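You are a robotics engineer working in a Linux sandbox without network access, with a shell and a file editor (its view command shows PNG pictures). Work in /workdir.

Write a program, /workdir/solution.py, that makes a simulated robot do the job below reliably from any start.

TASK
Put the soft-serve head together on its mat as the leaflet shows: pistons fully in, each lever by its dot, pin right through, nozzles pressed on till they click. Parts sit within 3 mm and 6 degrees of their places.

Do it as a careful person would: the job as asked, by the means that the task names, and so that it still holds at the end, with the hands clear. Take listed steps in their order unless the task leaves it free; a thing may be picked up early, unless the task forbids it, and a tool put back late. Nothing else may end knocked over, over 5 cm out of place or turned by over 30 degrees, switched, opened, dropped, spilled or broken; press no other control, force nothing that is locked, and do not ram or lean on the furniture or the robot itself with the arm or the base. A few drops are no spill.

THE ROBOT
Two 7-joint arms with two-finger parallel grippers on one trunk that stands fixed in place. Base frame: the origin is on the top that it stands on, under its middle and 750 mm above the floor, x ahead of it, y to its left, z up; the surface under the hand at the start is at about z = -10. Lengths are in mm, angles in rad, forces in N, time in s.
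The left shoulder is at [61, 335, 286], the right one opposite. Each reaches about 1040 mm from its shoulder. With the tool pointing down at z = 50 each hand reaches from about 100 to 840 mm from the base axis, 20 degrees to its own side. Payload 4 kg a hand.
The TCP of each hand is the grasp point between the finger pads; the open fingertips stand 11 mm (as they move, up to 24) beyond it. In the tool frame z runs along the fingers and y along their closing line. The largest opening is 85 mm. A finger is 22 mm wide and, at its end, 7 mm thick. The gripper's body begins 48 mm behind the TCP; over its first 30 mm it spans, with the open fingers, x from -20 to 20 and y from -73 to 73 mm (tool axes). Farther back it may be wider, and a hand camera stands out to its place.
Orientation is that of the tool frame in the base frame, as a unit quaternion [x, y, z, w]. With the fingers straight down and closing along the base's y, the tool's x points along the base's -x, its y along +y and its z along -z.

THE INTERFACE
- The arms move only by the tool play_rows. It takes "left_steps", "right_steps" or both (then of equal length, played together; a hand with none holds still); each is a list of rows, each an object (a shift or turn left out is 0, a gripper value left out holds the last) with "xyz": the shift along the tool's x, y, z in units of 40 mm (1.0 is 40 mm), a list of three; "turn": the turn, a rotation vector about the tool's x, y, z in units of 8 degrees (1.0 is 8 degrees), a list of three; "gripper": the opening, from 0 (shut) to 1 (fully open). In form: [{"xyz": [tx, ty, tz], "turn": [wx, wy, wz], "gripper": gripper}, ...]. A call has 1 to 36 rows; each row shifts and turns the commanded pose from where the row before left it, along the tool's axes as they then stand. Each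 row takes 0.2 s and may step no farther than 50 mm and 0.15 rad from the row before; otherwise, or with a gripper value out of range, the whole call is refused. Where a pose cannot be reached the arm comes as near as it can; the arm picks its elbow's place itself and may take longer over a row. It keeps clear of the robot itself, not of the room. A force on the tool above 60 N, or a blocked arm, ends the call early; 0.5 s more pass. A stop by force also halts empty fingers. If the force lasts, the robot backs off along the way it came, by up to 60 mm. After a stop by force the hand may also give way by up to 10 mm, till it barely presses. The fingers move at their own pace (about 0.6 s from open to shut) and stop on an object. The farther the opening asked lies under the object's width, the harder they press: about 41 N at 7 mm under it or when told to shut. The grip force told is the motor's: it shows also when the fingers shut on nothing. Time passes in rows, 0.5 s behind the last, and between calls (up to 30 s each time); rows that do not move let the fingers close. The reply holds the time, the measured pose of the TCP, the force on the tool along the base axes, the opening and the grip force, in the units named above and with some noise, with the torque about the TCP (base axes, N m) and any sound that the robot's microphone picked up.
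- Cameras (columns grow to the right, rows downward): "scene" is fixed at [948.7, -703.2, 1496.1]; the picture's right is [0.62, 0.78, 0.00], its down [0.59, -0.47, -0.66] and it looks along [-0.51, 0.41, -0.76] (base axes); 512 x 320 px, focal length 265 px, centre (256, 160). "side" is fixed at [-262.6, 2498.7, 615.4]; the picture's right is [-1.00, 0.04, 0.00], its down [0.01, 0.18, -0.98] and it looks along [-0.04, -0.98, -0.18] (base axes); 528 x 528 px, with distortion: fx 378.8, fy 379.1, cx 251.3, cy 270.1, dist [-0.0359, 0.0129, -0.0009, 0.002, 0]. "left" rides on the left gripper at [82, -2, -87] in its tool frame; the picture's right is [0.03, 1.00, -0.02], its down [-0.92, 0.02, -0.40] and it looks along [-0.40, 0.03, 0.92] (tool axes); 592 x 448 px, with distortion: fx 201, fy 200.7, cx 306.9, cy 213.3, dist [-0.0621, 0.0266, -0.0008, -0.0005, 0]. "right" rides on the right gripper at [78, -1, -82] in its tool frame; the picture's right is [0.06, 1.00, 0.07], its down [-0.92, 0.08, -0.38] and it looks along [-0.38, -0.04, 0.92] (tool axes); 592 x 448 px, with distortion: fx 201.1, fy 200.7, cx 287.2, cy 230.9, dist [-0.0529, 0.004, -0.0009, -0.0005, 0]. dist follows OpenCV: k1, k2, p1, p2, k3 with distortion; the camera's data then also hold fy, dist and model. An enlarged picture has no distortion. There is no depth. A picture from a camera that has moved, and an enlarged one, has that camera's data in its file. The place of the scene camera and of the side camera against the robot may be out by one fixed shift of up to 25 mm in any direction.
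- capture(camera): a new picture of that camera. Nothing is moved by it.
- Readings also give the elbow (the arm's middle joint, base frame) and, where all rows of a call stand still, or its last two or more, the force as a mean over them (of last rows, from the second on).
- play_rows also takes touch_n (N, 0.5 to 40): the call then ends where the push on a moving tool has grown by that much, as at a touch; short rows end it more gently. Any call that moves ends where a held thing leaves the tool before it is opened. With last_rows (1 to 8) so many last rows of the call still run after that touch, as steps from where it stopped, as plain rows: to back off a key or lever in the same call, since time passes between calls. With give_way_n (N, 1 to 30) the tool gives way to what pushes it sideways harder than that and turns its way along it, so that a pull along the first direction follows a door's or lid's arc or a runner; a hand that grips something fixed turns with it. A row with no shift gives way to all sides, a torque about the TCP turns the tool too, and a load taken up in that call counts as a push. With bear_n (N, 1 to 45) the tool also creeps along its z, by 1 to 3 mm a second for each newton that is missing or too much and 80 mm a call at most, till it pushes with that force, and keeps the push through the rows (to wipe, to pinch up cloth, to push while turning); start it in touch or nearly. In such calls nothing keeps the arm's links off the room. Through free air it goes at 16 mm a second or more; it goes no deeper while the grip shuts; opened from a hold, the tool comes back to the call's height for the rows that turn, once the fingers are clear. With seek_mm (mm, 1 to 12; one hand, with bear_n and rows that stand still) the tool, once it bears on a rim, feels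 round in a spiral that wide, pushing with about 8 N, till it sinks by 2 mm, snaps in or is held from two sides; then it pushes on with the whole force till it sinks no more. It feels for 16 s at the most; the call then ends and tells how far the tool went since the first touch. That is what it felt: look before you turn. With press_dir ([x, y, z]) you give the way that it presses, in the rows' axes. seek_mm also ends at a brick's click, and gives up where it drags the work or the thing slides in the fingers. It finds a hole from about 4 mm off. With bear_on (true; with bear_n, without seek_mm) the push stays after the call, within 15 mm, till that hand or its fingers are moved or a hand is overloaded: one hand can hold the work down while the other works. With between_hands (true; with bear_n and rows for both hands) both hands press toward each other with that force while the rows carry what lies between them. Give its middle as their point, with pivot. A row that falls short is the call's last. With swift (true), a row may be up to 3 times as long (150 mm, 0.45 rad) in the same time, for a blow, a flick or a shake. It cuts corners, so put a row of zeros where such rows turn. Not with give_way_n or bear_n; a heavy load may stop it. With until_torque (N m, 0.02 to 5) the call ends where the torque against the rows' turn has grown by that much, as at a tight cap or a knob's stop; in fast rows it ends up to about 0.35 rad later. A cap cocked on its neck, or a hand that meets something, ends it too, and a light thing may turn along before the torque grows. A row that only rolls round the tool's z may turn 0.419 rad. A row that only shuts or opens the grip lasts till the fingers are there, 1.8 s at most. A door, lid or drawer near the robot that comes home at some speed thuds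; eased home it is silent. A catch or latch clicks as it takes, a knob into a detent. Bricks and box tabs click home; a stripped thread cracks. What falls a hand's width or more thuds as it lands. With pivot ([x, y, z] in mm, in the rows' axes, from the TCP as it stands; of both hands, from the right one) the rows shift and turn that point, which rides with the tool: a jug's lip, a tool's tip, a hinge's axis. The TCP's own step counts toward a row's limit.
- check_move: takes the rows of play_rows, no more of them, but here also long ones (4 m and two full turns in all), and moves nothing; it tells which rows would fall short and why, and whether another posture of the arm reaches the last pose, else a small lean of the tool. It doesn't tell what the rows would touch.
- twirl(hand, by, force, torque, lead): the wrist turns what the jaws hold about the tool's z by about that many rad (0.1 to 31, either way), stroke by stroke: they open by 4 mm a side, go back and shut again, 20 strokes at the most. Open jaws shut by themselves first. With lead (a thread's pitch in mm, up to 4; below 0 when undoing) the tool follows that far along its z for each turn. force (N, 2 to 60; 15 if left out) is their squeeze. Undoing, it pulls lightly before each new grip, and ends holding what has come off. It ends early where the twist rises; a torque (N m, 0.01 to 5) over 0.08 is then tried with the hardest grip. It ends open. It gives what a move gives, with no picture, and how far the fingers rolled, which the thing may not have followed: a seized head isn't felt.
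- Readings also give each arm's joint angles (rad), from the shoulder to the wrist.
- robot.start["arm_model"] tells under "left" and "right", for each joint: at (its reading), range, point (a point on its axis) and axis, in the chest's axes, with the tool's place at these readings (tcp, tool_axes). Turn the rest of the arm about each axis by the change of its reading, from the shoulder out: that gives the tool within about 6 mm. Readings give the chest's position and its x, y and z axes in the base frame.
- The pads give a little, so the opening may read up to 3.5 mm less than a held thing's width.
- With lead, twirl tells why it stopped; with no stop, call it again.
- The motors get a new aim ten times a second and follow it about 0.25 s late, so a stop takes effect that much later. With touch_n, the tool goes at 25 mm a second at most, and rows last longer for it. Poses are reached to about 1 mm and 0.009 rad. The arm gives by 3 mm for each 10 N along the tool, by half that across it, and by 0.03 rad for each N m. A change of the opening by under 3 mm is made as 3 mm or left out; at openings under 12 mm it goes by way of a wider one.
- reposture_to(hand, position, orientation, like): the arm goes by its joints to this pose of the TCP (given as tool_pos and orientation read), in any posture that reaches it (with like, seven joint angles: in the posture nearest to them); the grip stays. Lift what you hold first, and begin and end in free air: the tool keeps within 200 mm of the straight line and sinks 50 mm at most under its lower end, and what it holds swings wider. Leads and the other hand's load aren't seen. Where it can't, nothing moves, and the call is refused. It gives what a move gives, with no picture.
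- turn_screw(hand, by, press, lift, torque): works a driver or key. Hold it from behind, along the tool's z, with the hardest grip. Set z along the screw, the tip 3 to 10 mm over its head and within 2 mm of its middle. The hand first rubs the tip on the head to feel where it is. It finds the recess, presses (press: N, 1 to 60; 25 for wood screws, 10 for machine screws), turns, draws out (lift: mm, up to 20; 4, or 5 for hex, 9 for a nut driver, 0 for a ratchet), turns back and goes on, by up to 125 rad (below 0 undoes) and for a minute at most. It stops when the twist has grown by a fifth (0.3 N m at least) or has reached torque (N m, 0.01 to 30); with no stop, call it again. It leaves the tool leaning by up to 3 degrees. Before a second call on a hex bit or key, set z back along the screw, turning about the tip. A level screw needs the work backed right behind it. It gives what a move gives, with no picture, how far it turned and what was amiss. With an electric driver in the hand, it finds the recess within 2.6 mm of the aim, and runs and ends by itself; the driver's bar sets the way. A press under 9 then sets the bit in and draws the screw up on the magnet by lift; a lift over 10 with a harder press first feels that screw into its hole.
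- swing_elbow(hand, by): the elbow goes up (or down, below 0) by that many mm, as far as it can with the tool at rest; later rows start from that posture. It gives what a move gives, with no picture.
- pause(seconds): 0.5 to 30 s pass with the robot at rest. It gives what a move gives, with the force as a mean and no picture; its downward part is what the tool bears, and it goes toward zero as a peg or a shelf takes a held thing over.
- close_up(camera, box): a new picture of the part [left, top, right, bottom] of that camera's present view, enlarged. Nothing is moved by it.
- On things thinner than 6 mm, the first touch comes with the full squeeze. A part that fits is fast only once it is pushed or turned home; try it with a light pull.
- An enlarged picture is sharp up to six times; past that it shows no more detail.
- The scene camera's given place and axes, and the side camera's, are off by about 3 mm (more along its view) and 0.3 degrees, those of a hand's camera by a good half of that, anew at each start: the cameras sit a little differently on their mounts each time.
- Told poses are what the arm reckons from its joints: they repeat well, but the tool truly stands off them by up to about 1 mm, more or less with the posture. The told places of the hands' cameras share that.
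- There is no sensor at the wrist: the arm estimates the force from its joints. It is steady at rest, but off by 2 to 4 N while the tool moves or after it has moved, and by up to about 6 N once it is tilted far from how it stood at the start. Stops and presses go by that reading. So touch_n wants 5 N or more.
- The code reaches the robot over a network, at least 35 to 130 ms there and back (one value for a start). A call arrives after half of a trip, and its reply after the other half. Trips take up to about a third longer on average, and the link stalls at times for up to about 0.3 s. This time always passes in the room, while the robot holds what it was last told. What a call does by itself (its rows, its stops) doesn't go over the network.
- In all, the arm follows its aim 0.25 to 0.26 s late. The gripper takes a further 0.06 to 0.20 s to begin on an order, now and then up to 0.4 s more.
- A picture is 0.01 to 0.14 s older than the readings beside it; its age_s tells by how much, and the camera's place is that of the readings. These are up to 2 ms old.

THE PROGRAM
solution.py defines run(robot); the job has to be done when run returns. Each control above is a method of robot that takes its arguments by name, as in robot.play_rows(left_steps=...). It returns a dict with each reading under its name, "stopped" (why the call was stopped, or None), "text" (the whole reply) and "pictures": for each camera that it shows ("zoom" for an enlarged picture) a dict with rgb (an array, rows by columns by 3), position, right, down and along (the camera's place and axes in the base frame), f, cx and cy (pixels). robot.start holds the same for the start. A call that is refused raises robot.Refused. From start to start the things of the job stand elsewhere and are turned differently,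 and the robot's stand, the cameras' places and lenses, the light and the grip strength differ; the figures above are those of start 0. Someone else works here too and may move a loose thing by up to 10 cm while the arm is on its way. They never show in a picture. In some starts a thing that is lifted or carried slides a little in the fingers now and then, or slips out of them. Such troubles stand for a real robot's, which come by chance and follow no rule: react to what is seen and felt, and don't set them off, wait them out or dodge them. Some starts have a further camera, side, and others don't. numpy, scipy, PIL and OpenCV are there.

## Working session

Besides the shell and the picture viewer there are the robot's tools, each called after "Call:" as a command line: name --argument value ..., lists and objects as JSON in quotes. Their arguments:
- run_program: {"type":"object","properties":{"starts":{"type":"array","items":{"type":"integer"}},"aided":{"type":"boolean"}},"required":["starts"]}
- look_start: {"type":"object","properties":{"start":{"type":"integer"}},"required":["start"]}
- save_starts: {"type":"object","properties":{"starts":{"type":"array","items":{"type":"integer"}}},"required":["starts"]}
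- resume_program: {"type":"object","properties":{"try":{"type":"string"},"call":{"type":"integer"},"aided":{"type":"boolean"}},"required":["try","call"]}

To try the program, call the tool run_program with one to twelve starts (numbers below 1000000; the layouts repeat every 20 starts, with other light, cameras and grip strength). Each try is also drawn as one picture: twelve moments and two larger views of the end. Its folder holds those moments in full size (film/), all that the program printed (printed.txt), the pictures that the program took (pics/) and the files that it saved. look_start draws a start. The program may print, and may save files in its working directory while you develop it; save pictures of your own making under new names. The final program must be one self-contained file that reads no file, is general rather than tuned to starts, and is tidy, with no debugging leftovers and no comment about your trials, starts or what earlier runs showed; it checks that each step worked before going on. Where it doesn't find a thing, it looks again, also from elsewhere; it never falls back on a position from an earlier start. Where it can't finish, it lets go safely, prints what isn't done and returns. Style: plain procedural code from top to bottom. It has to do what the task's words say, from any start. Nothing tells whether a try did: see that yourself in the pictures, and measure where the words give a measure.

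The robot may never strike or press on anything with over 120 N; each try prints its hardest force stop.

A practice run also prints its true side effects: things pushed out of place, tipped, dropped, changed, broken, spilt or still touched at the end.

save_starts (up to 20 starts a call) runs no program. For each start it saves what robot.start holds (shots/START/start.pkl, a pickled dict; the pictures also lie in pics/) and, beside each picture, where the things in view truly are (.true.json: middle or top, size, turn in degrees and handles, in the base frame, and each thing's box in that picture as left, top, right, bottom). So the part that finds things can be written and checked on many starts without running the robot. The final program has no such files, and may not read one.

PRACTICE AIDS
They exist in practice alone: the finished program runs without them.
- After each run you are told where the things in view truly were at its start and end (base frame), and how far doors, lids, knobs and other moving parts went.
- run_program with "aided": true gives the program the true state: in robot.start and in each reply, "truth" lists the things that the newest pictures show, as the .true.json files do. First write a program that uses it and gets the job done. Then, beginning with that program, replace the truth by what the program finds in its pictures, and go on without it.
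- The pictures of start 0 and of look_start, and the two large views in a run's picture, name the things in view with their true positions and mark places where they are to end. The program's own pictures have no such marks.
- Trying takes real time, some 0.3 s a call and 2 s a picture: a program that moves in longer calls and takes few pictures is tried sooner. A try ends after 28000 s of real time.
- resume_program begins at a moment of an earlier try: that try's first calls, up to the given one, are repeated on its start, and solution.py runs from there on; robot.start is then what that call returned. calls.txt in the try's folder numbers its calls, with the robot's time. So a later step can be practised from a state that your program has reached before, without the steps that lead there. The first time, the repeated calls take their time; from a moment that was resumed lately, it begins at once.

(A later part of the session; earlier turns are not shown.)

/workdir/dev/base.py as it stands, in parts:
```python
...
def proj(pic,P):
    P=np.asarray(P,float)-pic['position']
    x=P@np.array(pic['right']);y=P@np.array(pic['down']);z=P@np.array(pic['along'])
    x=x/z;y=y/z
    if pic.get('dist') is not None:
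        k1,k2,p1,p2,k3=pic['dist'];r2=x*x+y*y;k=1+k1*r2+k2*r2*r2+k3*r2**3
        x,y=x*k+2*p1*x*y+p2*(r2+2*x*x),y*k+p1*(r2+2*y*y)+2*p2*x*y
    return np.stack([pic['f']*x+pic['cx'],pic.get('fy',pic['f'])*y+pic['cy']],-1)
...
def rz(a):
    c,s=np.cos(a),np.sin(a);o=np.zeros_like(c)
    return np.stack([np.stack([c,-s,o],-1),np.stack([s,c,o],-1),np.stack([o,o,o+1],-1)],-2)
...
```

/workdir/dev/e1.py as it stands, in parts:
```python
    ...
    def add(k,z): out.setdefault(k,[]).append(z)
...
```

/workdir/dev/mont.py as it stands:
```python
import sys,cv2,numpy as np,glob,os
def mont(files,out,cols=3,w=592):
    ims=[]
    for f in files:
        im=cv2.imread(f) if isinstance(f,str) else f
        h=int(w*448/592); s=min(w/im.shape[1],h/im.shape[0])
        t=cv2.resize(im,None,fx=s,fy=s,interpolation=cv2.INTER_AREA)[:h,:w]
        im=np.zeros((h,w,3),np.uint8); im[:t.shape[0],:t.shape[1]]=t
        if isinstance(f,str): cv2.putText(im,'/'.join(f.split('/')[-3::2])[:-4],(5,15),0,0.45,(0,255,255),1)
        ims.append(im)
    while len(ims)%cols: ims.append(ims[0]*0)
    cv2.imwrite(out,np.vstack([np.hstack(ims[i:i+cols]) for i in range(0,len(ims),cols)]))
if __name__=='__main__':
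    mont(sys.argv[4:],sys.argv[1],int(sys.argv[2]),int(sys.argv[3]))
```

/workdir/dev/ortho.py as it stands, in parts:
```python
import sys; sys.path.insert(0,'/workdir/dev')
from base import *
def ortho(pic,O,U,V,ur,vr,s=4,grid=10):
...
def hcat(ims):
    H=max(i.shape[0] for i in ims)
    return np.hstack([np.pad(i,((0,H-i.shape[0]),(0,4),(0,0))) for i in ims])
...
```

View /workdir/v/a.png

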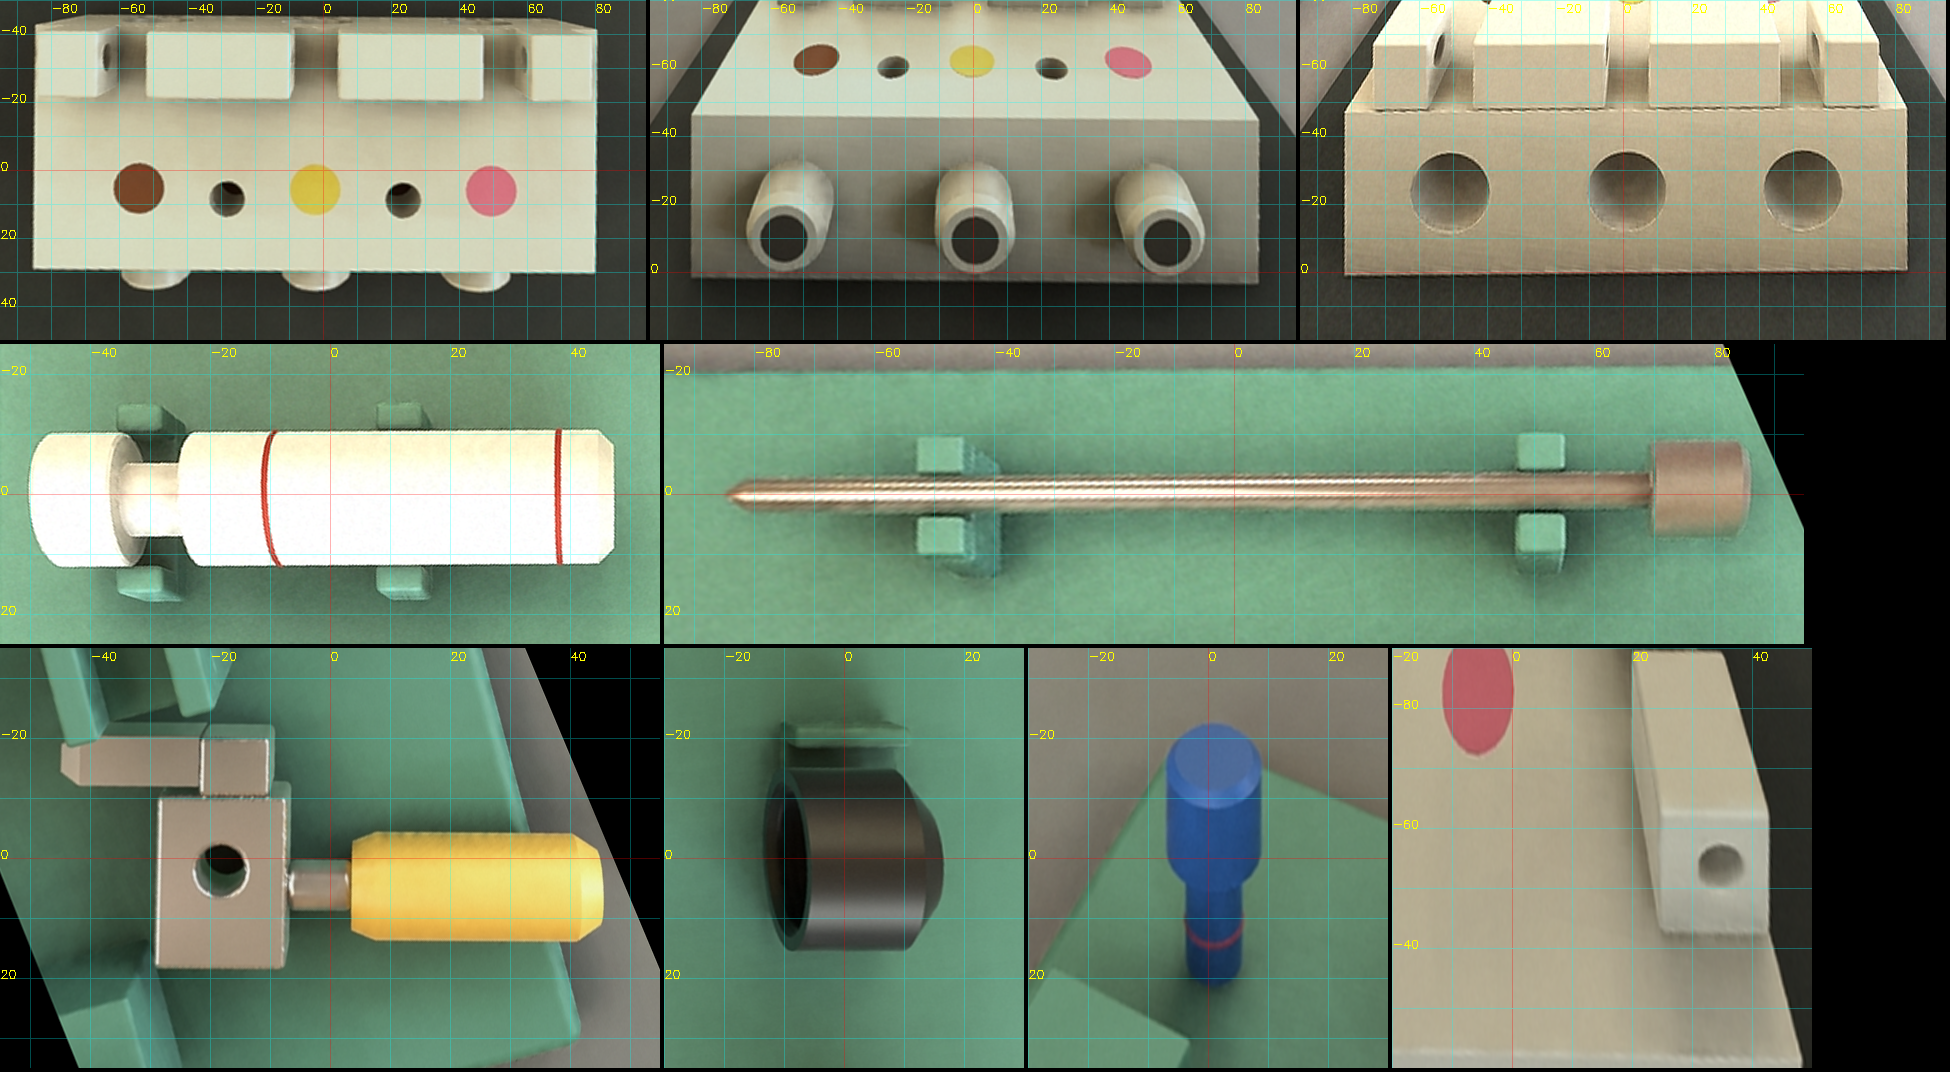

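```bash
cd /workdir; mkdir -p src; cat > src/10_geometry.py <<'E'
"""Puts the soft-serve head together: pistons, nozzles, stoppers, levers and pin.

Things are found by fitting the edges of their shapes to the hand cameras' pictures.
Lengths are in mm. A pose is a 4 x 4 matrix in the base frame.
"""
import itertools
from types import SimpleNamespace as Record

import cv2
import numpy as np
from scipy.spatial.transform import Rotation

X, Y, Z = np.eye(3)
DEG = np.pi / 180


# ---------------------------------------------------------------- poses

def norm(v):
    return np.linalg.norm(v, axis=-1)


def unit(v):
    v = np.asarray(v, float)
    return v / np.maximum(norm(v), 1e-9)[..., None]


def dot(a, b):
    return (a * b).sum(-1)


def turn(vector):
    return Rotation.from_rotvec(vector).as_matrix()


def turn_between(a, b):
    """Rotation vector, in base axes, that turns pose a like pose b."""
    return Rotation.from_matrix(b[:3, :3] @ a[:3, :3].T).as_rotvec()


def frame(origin=(0, 0, 0), axes=np.eye(3)):
    pose = np.eye(4)
    pose[:3, :3], pose[:3, 3] = axes, origin
    return pose


def axes_along(z, x):
    """Axes with the given z whose x lies as near as it can to the given one."""
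    z = unit(z)
    y = np.cross(z, x)
    y = unit(y if norm(y) > 1e-6 else np.cross(z, np.roll(x, 1)))
    return np.stack([np.cross(y, z), y, z], 1)


def inverse(pose):
    return frame(-pose[:3, :3].T @ pose[:3, 3], pose[:3, :3].T)


def apply(pose, points):
    return np.asarray(points, float) @ pose[:3, :3].T + pose[:3, 3]


def shifted(pose, shift):
    return frame(pose[:3, 3] + shift, pose[:3, :3])


def turned(pose, vector, pivot):
    return frame(pivot, turn(vector)) @ shifted(pose, -pivot)


def heading(angle):
    return np.array([np.cos(angle), np.sin(angle), 0.0])


# ---------------------------------------------------------------- shapes

def shape(edges=(), walls=(), hulls=(), skin=()):
    """A shape is known by samples.

    edges: place, direction and the normals of the two faces that meet there.
    walls: centre, axis, radius and taper of round surfaces.
    hulls: the planes of convex pieces.  skin: points all over it.
    """
    hulls = list(hulls)
    return Record(edges=np.reshape(edges, (-1, 12)), walls=np.reshape(walls, (-1, 8)),
                  hulls=hulls, skin=np.reshape(skin, (-1, 3)),
                  planes=np.vstack(hulls + [np.zeros((0, 4))]),
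                  firsts=np.cumsum([0] + [len(hull) for hull in hulls])[:-1])


def join(pieces):
    return shape(np.vstack([p.edges for p in pieces]), np.vstack([p.walls for p in pieces]),
                 [hull for p in pieces for hull in p.hulls], np.vstack([p.skin for p in pieces]))


def placed(form, pose, scale=1.0):
    """The shape scaled about its origin and then moved to a pose."""
    axes, origin = pose[:3, :3], pose[:3, 3]
    edges = (form.edges.reshape(-1, 3) @ axes.T).reshape(-1, 12)
    edges[:, :3] = scale * edges[:, :3] + origin
    walls = np.c_[apply(pose, scale * form.walls[:, :3]), form.walls[:, 3:6] @ axes.T,
                  scale * form.walls[:, 6], form.walls[:, 7]]
    hulls = [np.c_[h[:, :3] @ axes.T, scale * h[:, 3] + h[:, :3] @ axes.T @ origin]
             for h in form.hulls]
    return shape(edges, walls, hulls, apply(pose, scale * form.skin))


def fractions(length, spacing):
    count = max(1, int(length / spacing + 0.37))
    return (np.arange(count)[:, None] + 0.5) / count


def spokes(count):
    angles = 2 * np.pi * np.arange(count) / count
    return np.c_[np.cos(angles), np.sin(angles), np.zeros(count)]


def box(xs, ys, zs, spacing=2.5):
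    spans = np.sort(np.array([xs, ys, zs], float), axis=1)
    sizes, axes = spans[:, 1] - spans[:, 0], np.eye(3)
    edges = []
    for (a, b, c), i, j in itertools.product([(0, 1, 2), (1, 2, 0), (2, 0, 1)], (0, 1), (0, 1)):
        along = spans[a, 0] + sizes[a] * fractions(sizes[a], spacing)
        points = along * axes[a] + spans[b, i] * axes[b] + spans[c, j] * axes[c]
        rest = np.r_[axes[a], (2 * i - 1) * axes[b], (2 * j - 1) * axes[c]]
        edges.append(np.c_[points, np.tile(rest, (len(points), 1))])
    ticks = [np.linspace(*span, 2 + int(size / spacing / 1.5)) for span, size in zip(spans, sizes)]
    grid = np.stack(np.meshgrid(*ticks), -1).reshape(-1, 3)
    skin = grid[((grid == spans[:, 0]) | (grid == spans[:, 1])).any(1)]
    hull = np.c_[np.r_[-axes, axes], np.r_[-spans[:, 0], spans[:, 1]]]
    return shape(np.vstack(edges), hulls=[hull], skin=skin)


def circle(centre, normal, radius):
    """A dot or the mouth of a hole on a flat face."""
    out = spokes(20)
    up = np.tile(Z, (20, 1))
    flat = shape(np.c_[radius * out, np.cross(Z, out), up, up])
    return placed(flat, frame(centre, axes_along(normal, X)))


def lathe(profile, spacing=2.0):
    """A round body about z, from (z, radius) pairs with z rising."""
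    profile = np.array(profile, float)
    closed = np.r_[[[profile[0, 0], 0]], profile, [[profile[-1, 0], 0]]]
    runs = unit(np.diff(closed, axis=0))
    out, sides = spokes(24), spokes(12)
    edges, walls, hulls, skin = [], [], [], [closed[[0, -1], :1] * Z]
    for (z, radius), below, above in zip(profile, runs, runs[1:]):
        edges.append(np.c_[radius * out + z * Z, np.cross(Z, out),
                           below[0] * out - below[1] * Z, above[0] * out - above[1] * Z])
        skin.append(radius * out + z * Z)
    for (z0, r0), (z1, r1) in zip(profile, profile[1:]):
        if z1 > z0:
            taper = (r1 - r0) / (z1 - z0)
            for z in z0 + (z1 - z0) * fractions(z1 - z0, spacing)[:, 0]:
                walls.append([0, 0, z, 0, 0, 1, r0 + taper * (z - z0), taper])
            for z in z0 + (z1 - z0) * fractions(z1 - z0, 2 * spacing)[:, 0]:
                skin.append((r0 + taper * (z - z0)) * sides + z * Z)
            mantle = np.c_[sides - taper * Z, np.full(12, 0.98 * r0 - taper * z0)]
            hulls.append(np.r_[mantle / np.hypot(1, taper), [[0, 0, -1, -z0], [0, 0, 1, z1]]])
    return shape(np.vstack(edges), walls, hulls, np.vstack(skin))


def distance_to(form, pose, points):
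    """How far points lie outside a shape, at least; below 0 they are inside."""
    heights = apply(inverse(pose), points) @ form.planes[:, :3].T - form.planes[:, 3]
    return np.maximum.reduceat(heights, form.firsts, axis=1).min(1)


def hides(form, pose, eye, points):
    """Which of the points the shape hides from the eye."""
    into = inverse(pose)
    normals, offsets = form.planes[:, :3], form.planes[:, 3] - 0.4
    near = apply(into, points) @ normals.T - offsets
    far = apply(into, eye) @ normals.T - offsets
    crossing = near / (near - far + 1e-9)
    enters = np.maximum.reduceat(np.where(near > far, crossing, 0), form.firsts, axis=1)
    leaves = np.minimum.reduceat(np.where(near > far, 1, crossing), form.firsts, axis=1)
    return (np.maximum(enters, 0) < np.minimum(leaves, 1)).any(1)


def outline(form, pose, eye):
    """Places, directions and weights of a shape's edges as seen from the eye."""
    eye = apply(inverse(pose), eye)
    edges, walls = form.edges, form.walls
    view = unit(eye - edges[:, :3])
    first, second = dot(view, edges[:, 6:9]), dot(view, edges[:, 9:])
    flatness = dot(edges[:, 6:9], edges[:, 9:])
    crease = np.where(flatness > 0.999, first > 0.2, np.where(flatness < 0.5, 0.4, 0.1))
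    weights = np.where(np.minimum(first, second) > 0, crease, np.maximum(first, second) > 0)
    centre, axis, radius, taper = walls[:, :3], walls[:, 3:6], walls[:, 6:7], walls[:, 7:]
    height = dot(eye - centre, axis)[:, None]
    across = eye - centre - height * axis
    cosine = (radius + taper * height) / np.maximum(norm(across)[:, None], 1e-6)
    sine = np.sqrt(np.maximum(1 - cosine ** 2, 0))
    points, directions, weights = [edges[:, :3]], [edges[:, 3:6]], [weights]
    for side in (-1, 1):
        out = cosine * unit(across) + side * sine * np.cross(axis, unit(across))
        points.append(centre + radius * out)
        directions.append(axis + taper * out)
        weights.append(1.0 * (sine[:, 0] > 0.1))
    return (apply(pose, np.vstack(points)), np.vstack(directions) @ pose[:3, :3].T,
            np.concatenate(weights))


E
cat > src/30_vision.py <<'E'
# ---------------------------------------------------------------- pictures

def as_view(picture, hand=None, mount=np.eye(4), screens=()):
    """A picture with its camera's pose. Screens are (shape, pose) pairs that block the view."""
    axes = np.stack([picture["right"], picture["down"], picture["along"]], 1)
    told = frame(picture["position"], axes_along(axes[:, 2], axes[:, 0]))
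    lens = np.array([[picture["f"], 0, picture["cx"] - 0.5],
                     [0, picture.get("fy", picture["f"]), picture["cy"] - 0.5], [0, 0, 1]])
    rgb = np.ascontiguousarray(picture["rgb"], np.uint8)
    if picture.get("dist") is not None:
        rgb = cv2.undistort(rgb, lens, np.array(picture["dist"], float))
    tone = cv2.GaussianBlur((rgb.astype(np.float32) / 255) ** 0.8, (0, 0), 0.9)
    slopes = [cv2.Sobel(tone, cv2.CV_32F, *order, scale=0.125) for order in ((1, 0), (0, 1))]
    return Record(rgb=rgb, slopes=slopes, lens=lens, hand=hand, told=told, pose=told @ mount,
                  screens=list(screens))


def project(view, points):
    local = apply(inverse(view.pose), points)
    return (local / np.maximum(local[..., 2:], 1.0)) @ view.lens[:2].T


def ray(view, pixels):
    pixels = np.asarray(pixels, float)
    flat = (pixels - view.lens[:2, 2]) / np.diag(view.lens)[:2]
    return unit(np.concatenate([flat, np.ones_like(flat[..., :1])], -1)) @ view.pose[:3, :3].T


def on_level(view, pixels, height):
    """Where the rays of pixels meet a level plane."""
    eye, rays = view.pose[:3, 3], ray(view, pixels)
    return eye + rays * (height - eye[2]) / np.minimum(rays[..., 2:], -1e-3)


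def in_picture(view, pixels, border=3):
    size = np.array(view.rgb.shape[1::-1])
    return ((pixels > border) & (pixels < size - 1 - border)).all(-1)


def sample(image, pixels):
    pixels = np.asarray(pixels, np.float32)
    return cv2.remap(image, pixels[..., 0], pixels[..., 1], cv2.INTER_LINEAR)


def visible(view, points, screens):
    """Indices of the points that show in the view."""
    keep = np.flatnonzero(in_picture(view, project(view, points)))
    for form, pose in list(screens) + view.screens:
        if len(keep) and form.hulls:
            keep = keep[~hides(form, pose, view.pose[:3, 3], points[keep])]
    return keep


def match_edges(view, form, pose, reach, screens=()):
    """Looks for the picture's edges within reach of those that the shape would show.

    Gives each edge point with the direction in which it was searched, how far off the
    picture's edge lies, how clear that is, and the size of a pixel there.
    """
    eye = view.pose[:3, 3]
    points, directions, weights = outline(form, pose, eye)
    index = np.flatnonzero(weights > 0)
    index = index[visible(view, points[index], [(form, pose), *screens])]
    if len(index) < 4:
        return None
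    points, directions, weights = points[index], directions[index], weights[index]
    sideways = unit(np.cross(directions, points - eye))
    pixels = project(view, points)
    tangent = unit(project(view, points + 0.1 * directions) - pixels)
    normal = tangent[:, ::-1] * [-1, 1]
    pixel_size = 0.1 / dot(project(view, points + 0.1 * sideways) - pixels, normal)
    span = max(2.0, reach / np.median(np.abs(pixel_size)))
    steps = np.arange(-int(span) - 2, int(span) + 3)
    track = pixels[:, None] + steps[:, None] * normal[:, None]
    along_u, along_v = (sample(slope, track) for slope in view.slopes)
    across = norm(along_u * normal[:, None, :1] + along_v * normal[:, None, 1:])
    askew = norm(along_u * tangent[:, None, :1] + along_v * tangent[:, None, 1:])
    before, here, after = across[:, :-2], across[:, 1:-1], across[:, 2:]
    strength = np.maximum(here - 2 * askew[:, 1:-1] - 0.003, 0) * (here >= before) * (here > after)
    best = (np.sqrt(strength) * np.exp(-0.7 * (steps[1:-1] / span) ** 2)).argmax(1)
    at = np.arange(len(points)), best
    fine = (after[at] - before[at]) / np.maximum(4 * here[at] - 2 * (before[at] + after[at]), 1e-6)
    return Record(index=index, points=points, sideways=sideways, weights=weights,
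                  off=(steps[1:-1][best] + np.clip(fine, -0.5, 0.5)) * pixel_size,
                  clarity=strength[at] / (strength[at] + 0.012), pixel=np.abs(pixel_size))


def trust(match, misses, reach):
    """Robust least-squares weights of matched edge points."""
    noise = np.maximum(0.25 * reach, 0.6 * match.pixel)
    return match.weights * match.clarity / (0.04 + match.pixel ** 2) / (1 + (misses / noise) ** 2)


def middle(form, pose):
    return apply(pose, (form.skin.min(0) + form.skin.max(0)) / 2)


def fit_pose(views, form, pose, reaches=(4, 2.5, 1.5, 1, 0.7), screens=(), level=False):
    """Moves the shape till its edges lie on those in the views; a level one only turns about z."""
    for reach in reaches:
        matches = [m for view in views if (m := match_edges(view, form, pose, reach, screens))]
        if not matches:
            break
        centre = middle(form, pose)
        slopes = [np.c_[m.sideways, np.cross(m.points - centre, m.sideways)] for m in matches]
        tilt = 1e12 if level else 300
        step = np.zeros(6)
        for _ in range(4):
            left, right = np.diag([0.3, 0.3, 0.3, tilt, tilt, 300]), np.zeros(6)
            for m, slope in zip(matches, slopes):
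                weighted = slope.T * trust(m, m.off - slope @ step, reach)
                left, right = left + weighted @ slope, right + weighted @ m.off
            step = np.linalg.solve(left, right)
        pose = shifted(turned(pose, step[3:], centre), step[:3])
    return pose


def edge_score(views, form, pose, reach=0.7, screens=()):
    """The share of the shape's edges that the views confirm."""
    found, wanted = 0.0, 5.0
    for view in views:
        if m := match_edges(view, form, pose, reach, screens):
            near = np.exp(-0.5 * (m.off / np.maximum(0.7 * reach, m.pixel)) ** 2)
            found += (m.weights * m.clarity * near).sum()
            wanted += m.weights.sum()
    return found / wanted


E
cat > dev/meas.py <<'E'
import sys,pickle; sys.path.insert(0,'/workdir/dev')
exec(open('/workdir/src/10_geometry.py').read());exec(open('/workdir/src/30_vision.py').read())
from mont import mont
np.set_printoptions(precision=2,suppress=True,linewidth=170)
def draw(view,items,im=None):
    if im is None: im=view.rgb[:,:,::-1].copy()
    for form,pose in items:
        P,D,W=outline(form,pose,view.pose[:3,3]);P=P[W>0];D=D[W>0];W=W[W>0]
        k=visible(view,P,items)
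        for p,w in zip(project(view,P[k]),W[k]):
            cv2.circle(im,tuple(int(x) for x in np.round(p*16)),14,(255,0,255) if w>.5 else (255,128,0),-1,cv2.LINE_AA,4)
    return im
def block(p):
    L=[box((-83,83),(-p['w'],p['w']),(0,p['h']),4)]
    for s in (-1,1):
        L+=[box((s*p['a'],s*p['b']),(p['ly0'],p['ly1']),(p['h'],p['lh'])),box((s*p['c'],s*p['d']),(p['ly0'],p['ly1']),(p['h'],p['lh']))]
        L+=[circle((s*p['hx'],p['hy'],p['h']),Z,p['hr'])]
        for k,n in (('a',-1),('b',1),('c',-1),('d',1)): L+=[circle((s*p[k],p['py'],p['pz']),s*n*X,p['pr'])]
    for s in (-1,0,1):
        x=s*p['pitch']
        L+=[circle((x,p['dy'],p['dz']),Z,p['dr']),circle((x,p['w'],p['bz']),Y,p['br']),circle((x,-p['w']-p['sl'],p['sz']),-Y,p['so'])]
        L+=[placed(lathe([(0,p['sr']),(p['sc'],p['sr']),(p['sl'],p['se'])]),frame((x,-p['w'],p['sz']),axes_along(-Y,X)))]
    return join(L)
PB=dict(w=35,h=48,a=6.5,b=45.5,c=58.5,d=75,ly0=17,ly1=35,lh=68,hx=26,hy=-13,hr=5.3,py=27,pz=59,pr=3.8,pitch=52,dy=-11,dz=48.1,dr=7.5,bz=24,br=11.6,sl=14,sz=24,so=6.5,sr=10.8,sc=11.5,se=8.8)
def bundle(objs,mounts,s,fit_mount=False,fit_scale=False,reaches=(3,2,1.5,1,0.7,0.5,0.5),prior=30,slack=True):
    """objs: list of dict(views,make,p,pose); params shared by identity of p"""
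    for reach in reaches:
        n=0;pi={};vi={}
        for o in objs:
            o['i']=n;n+=6
            if id(o['p']) not in pi: pi[id(o['p'])]=n;n+=len(o['p'])
        mi={'left':n,'right':n+6};si=n+12;n+=13
        for o in objs:
            for v in o['views']: vi[id(v)]=n;n+=3
        D=np.full(n,float(prior));D[si+1:]=600 if slack else 1e9
        for h in mi: D[mi[h]:mi[h]+6]=[10,10,10,3e6,3e6,3e6] if fit_mount else 1e14
        D[si]=1 if fit_scale else 1e16
        Js=[];Ms=[]
        for o in objs:
            D[o['i']:o['i']+6]=[.3,.3,.3,1e12 if o.get('level') else 100,1e12 if o.get('level') else 100,100]
            f=placed(o['make'](o['p']),np.eye(4),s);o['form']=f
            fs=[placed(o['make']({**o['p'],k:o['p'][k]+1e-5}),np.eye(4),s) for k in o['p']]
            for v in o['views']:
                v.slack=getattr(v,'slack',np.zeros(3))
                v.pose=shifted(v.told@mounts[v.hand],v.slack);eye=v.pose[:3,3]
                m=match_edges(v,f,o['pose'],reach,o.get('screens',()))
                if m is None: continue
                J=np.zeros((len(m.off),n));c=o['pose'][:3,3]
                J[:,o['i']:o['i']+6]=np.c_[m.sideways,np.cross(m.points-c,m.sideways)]
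                for k,g in enumerate(fs):
                    P=outline(g,o['pose'],eye)[0]
                    J[:,pi[id(o['p'])]+k]=np.clip(dot(P[m.index]-m.points,m.sideways)/1e-5,-5,5)
                A=v.pose[:3,:3]
                J[:,mi[v.hand]:mi[v.hand]+6]=-np.c_[m.sideways@A,np.cross(m.points-eye,m.sideways)@A]
                J[:,si]=dot(m.sideways,m.points-c);J[:,vi[id(v)]:vi[id(v)]+3]=-m.sideways
                Js.append(J);Ms.append(m)
        x=np.zeros(n);x0=np.zeros(n)
        for o in objs:
            for v in o['views']: x0[vi[id(v)]:vi[id(v)]+3]=-v.slack
        for _ in range(5):
            A=np.diag(D);b=D*x0
            for J,m in zip(Js,Ms):
                w=J.T*trust(m,m.off-J@x,reach);A=A+w@J;b=b+w@m.off
            x=np.linalg.solve(A,b)
        done=set()
        for o in objs:
            d=x[o['i']:o['i']+6];o['pose']=shifted(turned(o['pose'],d[3:],o['pose'][:3,3]),d[:3])
            if id(o['p']) not in done:
                done.add(id(o['p']))
                for k,key in enumerate(o['p']): o['p'][key]+=x[pi[id(o['p'])]+k]
            for v in o['views']: v.slack=v.slack+x[vi[id(v)]:vi[id(v)]+3]
        for h in mi: d=x[mi[h]:mi[h]+6];mounts[h]=mounts[h]@frame(d[:3],turn(d[3:]))
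        s*=1+x[si]
    return s
def pp(p): print(' '.join(f'{k}={v:.2f}' for k,v in p.items()))
def V(z): return as_view(z,z['hand'])
if __name__=='__main__':
  res={}
  for f,B,yaw,s in (('blk1',(551,-119,6),1,155/166),('g1',(551,-119,6),1,155/166),('g18',(628,-124,0),0,177/166)):
    d=pickle.load(open(f'dev/{f}.pkl','rb'));mounts={'left':np.eye(4),'right':np.eye(4)}
    o=dict(views=[V(z) for z in d['block']],make=block,p=dict(PB),pose=frame(B,turn(Z*yaw*DEG))@frame((0,7*s,0)),level=True)
    s=bundle([o],mounts,s,True,True,(5,4,3,2),1e9,False)
    s=bundle([o],mounts,s,True,True,(2,1.5,1,.7,.5,.5))
    print(f,s*166,o['pose'][:3,3]);pp(o['p'])
    for h in mounts: print(h,mounts[h][:3,3],Rotation.from_matrix(mounts[h][:3,:3]).as_rotvec()/DEG)
    print(np.array([v.slack for v in o['views']]).T, edge_score(o['views'],o['form'],o['pose']))
    res[f]=(s,mounts,o['pose'])
  pickle.dump(res,open('dev/cal.pkl','wb'))
  mont([draw(v,[(o['form'],o['pose'])]) for v in o['views'][:6]],'v/a.png')
E
time python3 dev/meas.py
```

```text
blk1 154.95464990419134 [ 550.03 -114.42    6.88]
w=36.01 h=47.68 a=6.57 b=45.33 c=58.61 d=74.77 ly0=18.22 ly1=35.86 lh=67.36 hx=25.99 hy=-15.00 hr=5.15 py=28.09 pz=58.93 pr=3.61 pitch=51.97 dy=-12.01 dz=47.89 dr=7.45 bz=24.17 br=11.41 sl=12.04 sz=23.78 so=6.41 sr=11.09 sc=9.94 se=9.08
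left [-0.97  1.18 -0.  ] [-0.11  0.01 -0.15]
right [ 1.31  2.22 -0.49] [ 0.12  0.1  -0.3 ]
[[ 0.14 -0.   -0.13  0.13  0.02 -0.15  0.08 -0.17  0.14 -0.05]
 [-0.1  -0.07  0.02  0.01  0.15  0.08  0.13  0.04 -0.2  -0.05]
 [-0.14 -0.02  0.08  0.07  0.01  0.02 -0.   -0.04  0.04 -0.01]] 0.6982287225571119
g1 155.38175551757922 [ 551.07 -113.54    5.28]
w=35.98 h=47.81 a=6.61 b=45.29 c=58.62 d=74.83 ly0=18.30 ly1=35.94 lh=67.48 hx=25.98 hy=-14.98 hr=5.15 py=28.05 pz=59.18 pr=3.69 pitch=51.98 dy=-11.98 dz=48.03 dr=7.46 bz=24.51 br=11.37 sl=12.00 sz=23.80 so=6.39 sr=11.05 sc=10.00 se=9.04
left [-0.31 -0.54 -0.65] [-0.2   0.    0.05]
right [ 1.04  1.51 -0.01] [ 0.15 -0.16 -0.15]
[[-0.02  0.09  0.06  0.1   0.02 -0.12  0.07 -0.07 -0.16  0.01]
 [ 0.07  0.07  0.07 -0.07  0.09  0.08 -0.08 -0.06 -0.11 -0.06]
 [ 0.06  0.01  0.06  0.01 -0.02 -0.06 -0.   -0.01 -0.04 -0.01]] 0.6432788359662257
g18 177.10935238653045 [ 627.95 -118.06   -0.22]
w=36.06 h=47.82 a=6.61 b=45.31 c=58.67 d=74.86 ly0=18.24 ly1=35.85 lh=67.57 hx=26.01 hy=-15.03 hr=5.16 py=28.00 pz=59.14 pr=3.58 pitch=52.00 dy=-12.04 dz=48.01 dr=7.47 bz=24.24 br=11.49 sl=12.04 sz=23.88 so=6.46 sr=11.05 sc=9.91 se=9.01
left [-0.07  1.43 -1.62] [-0.02 -0.09 -0.19]
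right [ 0.05 -0.96  1.5 ] [-0.12  0.07  0.08]
[[ 0.15 -0.11 -0.   -0.04  0.05  0.09 -0.13 -0.  ]
 [-0.06  0.04  0.07 -0.01  0.11 -0.04 -0.07 -0.05]
 [-0.1   0.07  0.03  0.   -0.01  0.03 -0.03  0.01]] 0.6899162776530483
real	0m9.524s
user	0m12.664s
sys	0m0.304s
```

View /workdir/v/a.png

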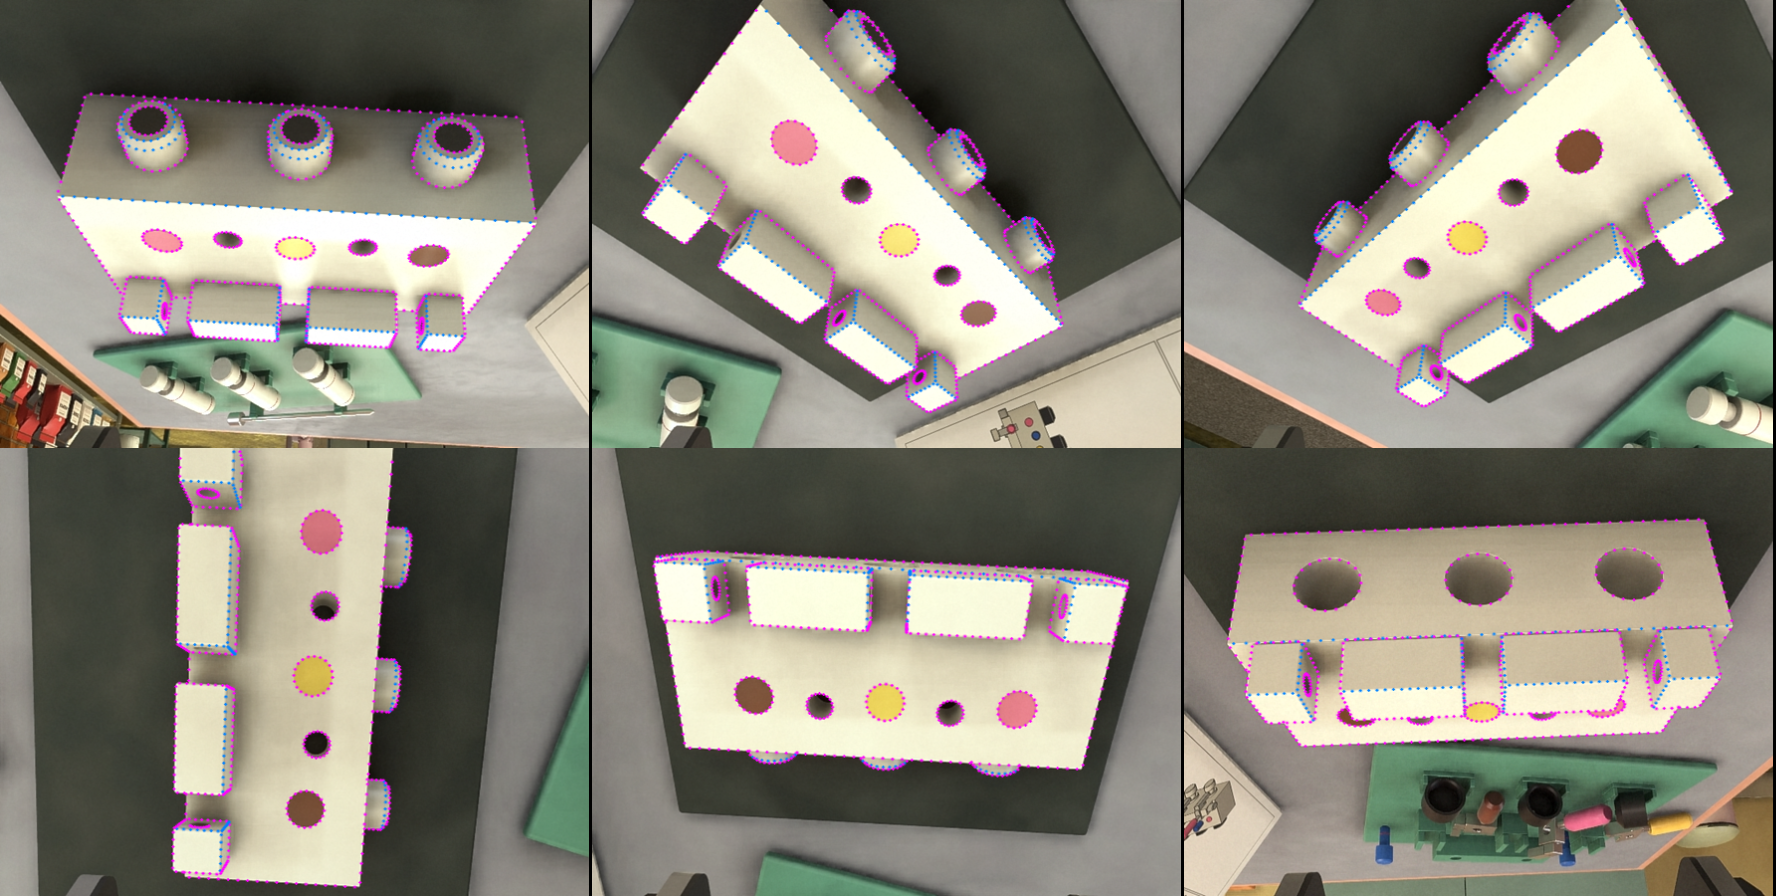

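```bash
cd /workdir; cat > dev/meas2.py <<'E'
from meas import *
cal=pickle.load(open('dev/cal.pkl','rb'))
def piston(p): return join([lathe([(0,p['r0']),(p['c'],p['r']),(p['n0'],p['r']),(p['n0'],p['rn']),(p['n1'],p['rn']),(p['n1'],p['rh']),(p['L']-1,p['rh']),(p['L'],p['re'])])]+[lathe([(p[k]-.5,p['rr']),(p[k]+.5,p['rr'])]) for k in ('o1','o2')])
def pin(p): return lathe([(0,p['r0']),(p['c'],p['r']),(p['n0'],p['r']),(p['n0'],p['rh']),(p['L']-1,p['rh']),(p['L'],p['re'])])
def nozzle(p): return join([lathe([(0,p['r']),(p['c'],p['r']),(p['L'],p['re'])]),circle((0,0,0),-Z,p['ri'])])
def stopper(p): return lathe([(0,p['r0']),(2,p['r']),(p['n0'],p['r']),(p['n0'],p['rh']),(p['c'],p['rh']),(p['L'],p['re'])])
def lever(p): return join([box((-p['t'],p['t']),(p['y0'],p['y1']),(0,p['h'])),box((-p['t2'],p['t2']),(p['y1'],p['y3']),(p['z0'],p['z1'])),box((-p['t3'],p['t3']),(p['y2'],p['y4']),(p['z2'],p['z0'])),box((-p['t4'],p['t4']),(p['y5'],p['y6']),(p['z3'],p['z3']+0.5)),
   lathe([(p['h'],p['rs']),(p['a'],p['rs']),(p['a'],p['ra']),(p['b'],p['r']),(p['c'],p['r']),(p['L'],p['re'])])]+[circle((s*p['t'],p['py'],p['pz']),s*X,p['pr']) for s in(-1,1)])
ims=[]
for f in ('g1','g18'):
    d=pickle.load(open(f'dev/{f}.pkl','rb'));s,mounts,_=cal[f];T=d['truth']
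    def fit(key,make,p,c,half,cands):
        vs=[V(z) for z in d[key]]
        for v in vs: v.pose=v.told@mounts[v.hand]
        fm=placed(make(p),np.eye(4),s)
        ps=[frame(c,R)@frame(-np.array(half)*s) for R in cands]
        ps=sorted(ps,key=lambda q:-edge_score(vs,fm,q,3))[:8]
        ps=[fit_pose(vs,fm,q) for q in ps];q=max(ps,key=lambda q:edge_score(vs,fm,q))
        o=dict(views=vs,make=make,p=dict(p),pose=q);bundle([o],mounts,s,reaches=(2,1.5,1,1,.7,.5,.5),prior=10)
        print(f,key,'%.2f'%edge_score(vs,o['form'],o['pose']),apply(o['pose'],np.array(half)*s),c,o['pose'][:3,2]);pp(o['p'])
        ims.append(draw(vs[1],[(o['form'],o['pose'])]))
    flat=[axes_along(heading(a*DEG),Z) for a in range(0,360,3)]
    fit('piston',piston,dict(r0=8.5,c=3,r=11,n0=70,rn=6,n1=81,rh=11,L=94,re=10,o1=9,o2=56,rr=11.2),[t for t in T if t['name']=='piston'][1]['centre'],(0,0,47),flat)
    fit('pin',pin,dict(r0=.8,c=6,r=3,n0=154,rh=8,L=170,re=7.5),[t for t in T if 'pivot' in t['name']][0]['centre'],(0,0,85),flat)
    fit('air bleed stopper0',stopper,dict(r0=3.5,r=4.7,n0=17,rh=8,c=33.5,L=35,re=6.5),[t for t in T if 'stopper' in t['name']][0]['centre'],(0,0,17.5),[np.eye(3)])
    for i in (1,2): fit(f'star nozzle{i}',nozzle,dict(r=15,c=18,L=23,re=9,ri=11.5),[t for t in T if 'nozzle' in t['name']][i-1]['centre'],(0,0,11.5),flat)
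    cs=[axes_along(heading(a*DEG)+e*Z,Z)@turn(Z*r*DEG) for a in range(0,360,10) for r in (0,90,180,270) for e in (0,-.15)]+[turn(Z*a*DEG) for a in range(0,360,10)]
    for c in ('brown','yellow','pink'):
        fit(c+' lever',lever,dict(t=5.5,y0=-14,y1=14,h=22,t2=5.5,y3=24,z0=7,z1=19,t3=5,y2=16,y4=24,z2=-13,t4=4,y5=18,y6=22,z3=-16,rs=4,a=33,ra=7,b=37,r=9,c=71,L=75,re=6,py=2,pz=11,pr=4.5),[t for t in T if c in t['name']][0]['centre'],(0,5,29.5),cs)
mont(ims[:8],'v/a.png',4,480)
from ortho import ortho,hcat,vcat,rz
d=pickle.load(open('dev/g1.pkl','rb'));s,mounts,_=cal['g1']
def fix(z):
    v=V(z);P=v.told@mounts[v.hand];return dict(z,position=P[:3,3],right=P[:3,0],down=P[:3,1],along=P[:3,2])
A=rz(-13*DEG)*s;B=rz(-19*DEG)*s
cv2.imwrite('v/b.png',hcat([ortho(fix(d['lboard'][2]),[570,-399,30*s],A[:,0],-A[:,1],(-140,140),(-120,120),3.4),ortho(fix(d['pboard'][1]),[552,222,27*s],B[:,0],-B[:,1],(-140,140),(-120,120),3.4)]))
E
time python3 dev/meas2.py
```

```text
g1 piston 0.82 [542.28 191.22  24.04] [542.0, 191.0, 25.0] [-0.32 -0.95 -0.  ]
r0=8.45 c=2.48 r=10.99 n0=69.68 rn=6.02 n1=80.99 rh=10.97 L=93.94 re=10.06 o1=9.01 o2=55.96 rr=10.93
g1 pin 0.58 [573.25 286.54  25.06] [573.0, 286.0, 25.0] [ 0.95 -0.32 -0.01]
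r0=0.19 c=6.23 r=2.23 n0=154.01 rh=7.56 L=169.35 re=6.29
g1 air bleed stopper0 0.48 [ 470.42 -454.4    24.93] [471.0, -455.0, 25.0] [ 0.01 -0.01  1.  ]
r0=3.56 r=4.73 n0=18.73 rh=7.95 c=32.36 L=34.64 re=6.83
g1 star nozzle1 0.39 [ 651.86 -349.77   25.48] [652.0, -351.0, 26.0] [-0.99  0.15  0.02]
r=14.72 c=18.04 L=23.18 re=8.90 ri=11.50
g1 star nozzle2 0.45 [ 585.37 -338.64   25.41] [586.0, -340.0, 26.0] [ 0.22  0.98 -0.01]
r=14.97 c=17.57 L=22.43 re=9.38 ri=13.28
g1 brown lever 0.47 [ 443.65 -386.2    12.56] [445.0, -389.0, 14.0] [-0.96  0.25 -0.15]
t=5.32 y0=-12.30 y1=14.82 h=21.46 t2=5.50 y3=24.64 z0=7.47 z1=18.23 t3=6.48 y2=17.29 y4=24.75 z2=-13.54 t4=3.91 y5=18.48 y6=22.80 z3=-17.27 rs=3.42 a=32.11 ra=6.83 b=37.18 r=8.17 c=71.09 L=75.15 re=5.26 py=3.16 pz=10.76 pr=4.19
g1 yellow lever 0.44 [ 644.15 -475.76   15.36] [645.0, -474.0, 16.0] [ 0.88 -0.48  0.  ]
t=5.52 y0=-12.22 y1=16.44 h=21.63 t2=5.67 y3=25.31 z0=7.55 z1=18.50 t3=5.41 y2=16.91 y4=26.31 z2=-12.92 t4=3.89 y5=18.17 y6=22.80 z3=-16.91 rs=3.78 a=32.60 ra=6.54 b=37.17 r=8.54 c=70.81 L=74.60 re=5.82 py=3.53 pz=10.76 pr=4.08
g1 pink lever 0.43 [ 579.01 -490.9    54.87] [578.0, -493.0, 57.0] [0. 0. 1.]
t=5.92 y0=-12.08 y1=15.27 h=21.38 t2=5.77 y3=25.03 z0=6.51 z1=18.71 t3=5.99 y2=17.01 y4=25.53 z2=-13.80 t4=4.06 y5=17.91 y6=22.07 z3=-16.04 rs=3.24 a=34.02 ra=6.10 b=37.36 r=8.57 c=71.50 L=75.49 re=6.05 py=3.31 pz=10.71 pr=4.32
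g18 piston 0.60 [671.84 155.1   22.97] [672.0, 154.0, 22.0] [ 0.42 -0.91 -0.01]
r0=7.96 c=2.89 r=10.96 n0=69.67 rn=6.03 n1=81.61 rh=10.99 L=94.36 re=9.17 o1=8.98 o2=55.91 rr=10.98
g18 pin 0.57 [623.26 258.31  23.47] [624.0, 257.0, 23.0] [0.91 0.42 0.  ]
r0=0.27 c=5.29 r=2.35 n0=154.19 rh=7.92 L=169.06 re=6.80
g18 air bleed stopper0 0.68 [ 531.32 -420.45   23.35] [532.0, -420.0, 23.0] [-0. -0.  1.]
r0=3.77 r=4.75 n0=19.56 rh=7.92 c=33.23 L=34.62 re=6.51
g18 star nozzle1 0.60 [ 755.63 -342.99   24.45] [755.0, -343.0, 24.0] [-0.96 -0.29 -0.01]
r=14.81 c=18.18 L=23.05 re=8.92 ri=11.50
g18 star nozzle2 0.72 [ 675.02 -324.91   24.33] [675.0, -325.0, 24.0] [-0.25 -0.97  0.01]
r=15.00 c=17.91 L=22.98 re=8.95 ri=11.50
g18 brown lever 0.65 [ 626.86 -378.     12.81] [625.0, -378.0, 13.0] [0.17 0.99 0.  ]
t=5.63 y0=-11.69 y1=15.80 h=21.55 t2=5.58 y3=25.61 z0=6.85 z1=18.50 t3=6.03 y2=17.83 y4=26.01 z2=-13.39 t4=3.72 y5=19.59 y6=22.43 z3=-17.11 rs=2.41 a=32.52 ra=7.00 b=36.95 r=8.44 c=70.84 L=74.77 re=5.83 py=4.09 pz=10.62 pr=4.18
g18 yellow lever 0.65 [ 802.08 -440.68    9.16] [801.0, -439.0, 10.0] [ 0.99  0.03 -0.15]
t=5.51 y0=-12.04 y1=15.42 h=21.58 t2=5.65 y3=25.17 z0=7.06 z1=18.46 t3=6.04 y2=17.48 y4=25.56 z2=-13.08 t4=3.14 y5=19.10 y6=22.23 z3=-16.85 rs=3.93 a=32.43 ra=7.08 b=36.99 r=8.55 c=71.16 L=74.48 re=6.57 py=3.68 pz=10.75 pr=4.13
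g18 pink lever 0.64 [ 707.54 -385.28   25.57] [707.0, -386.0, 27.0] [0.61 0.79 0.08]
t=5.99 y0=-12.02 y1=14.94 h=21.53 t2=5.55 y3=25.19 z0=6.47 z1=18.17 t3=6.06 y2=16.92 y4=25.03 z2=-13.72 t4=3.91 y5=18.92 y6=22.88 z3=-17.53 rs=2.42 a=32.58 ra=7.08 b=36.88 r=8.57 c=71.12 L=74.66 re=6.44 py=3.55 pz=10.45 pr=4.49
real	0m23.392s
user	0m24.026s
sys	0m0.164s
```

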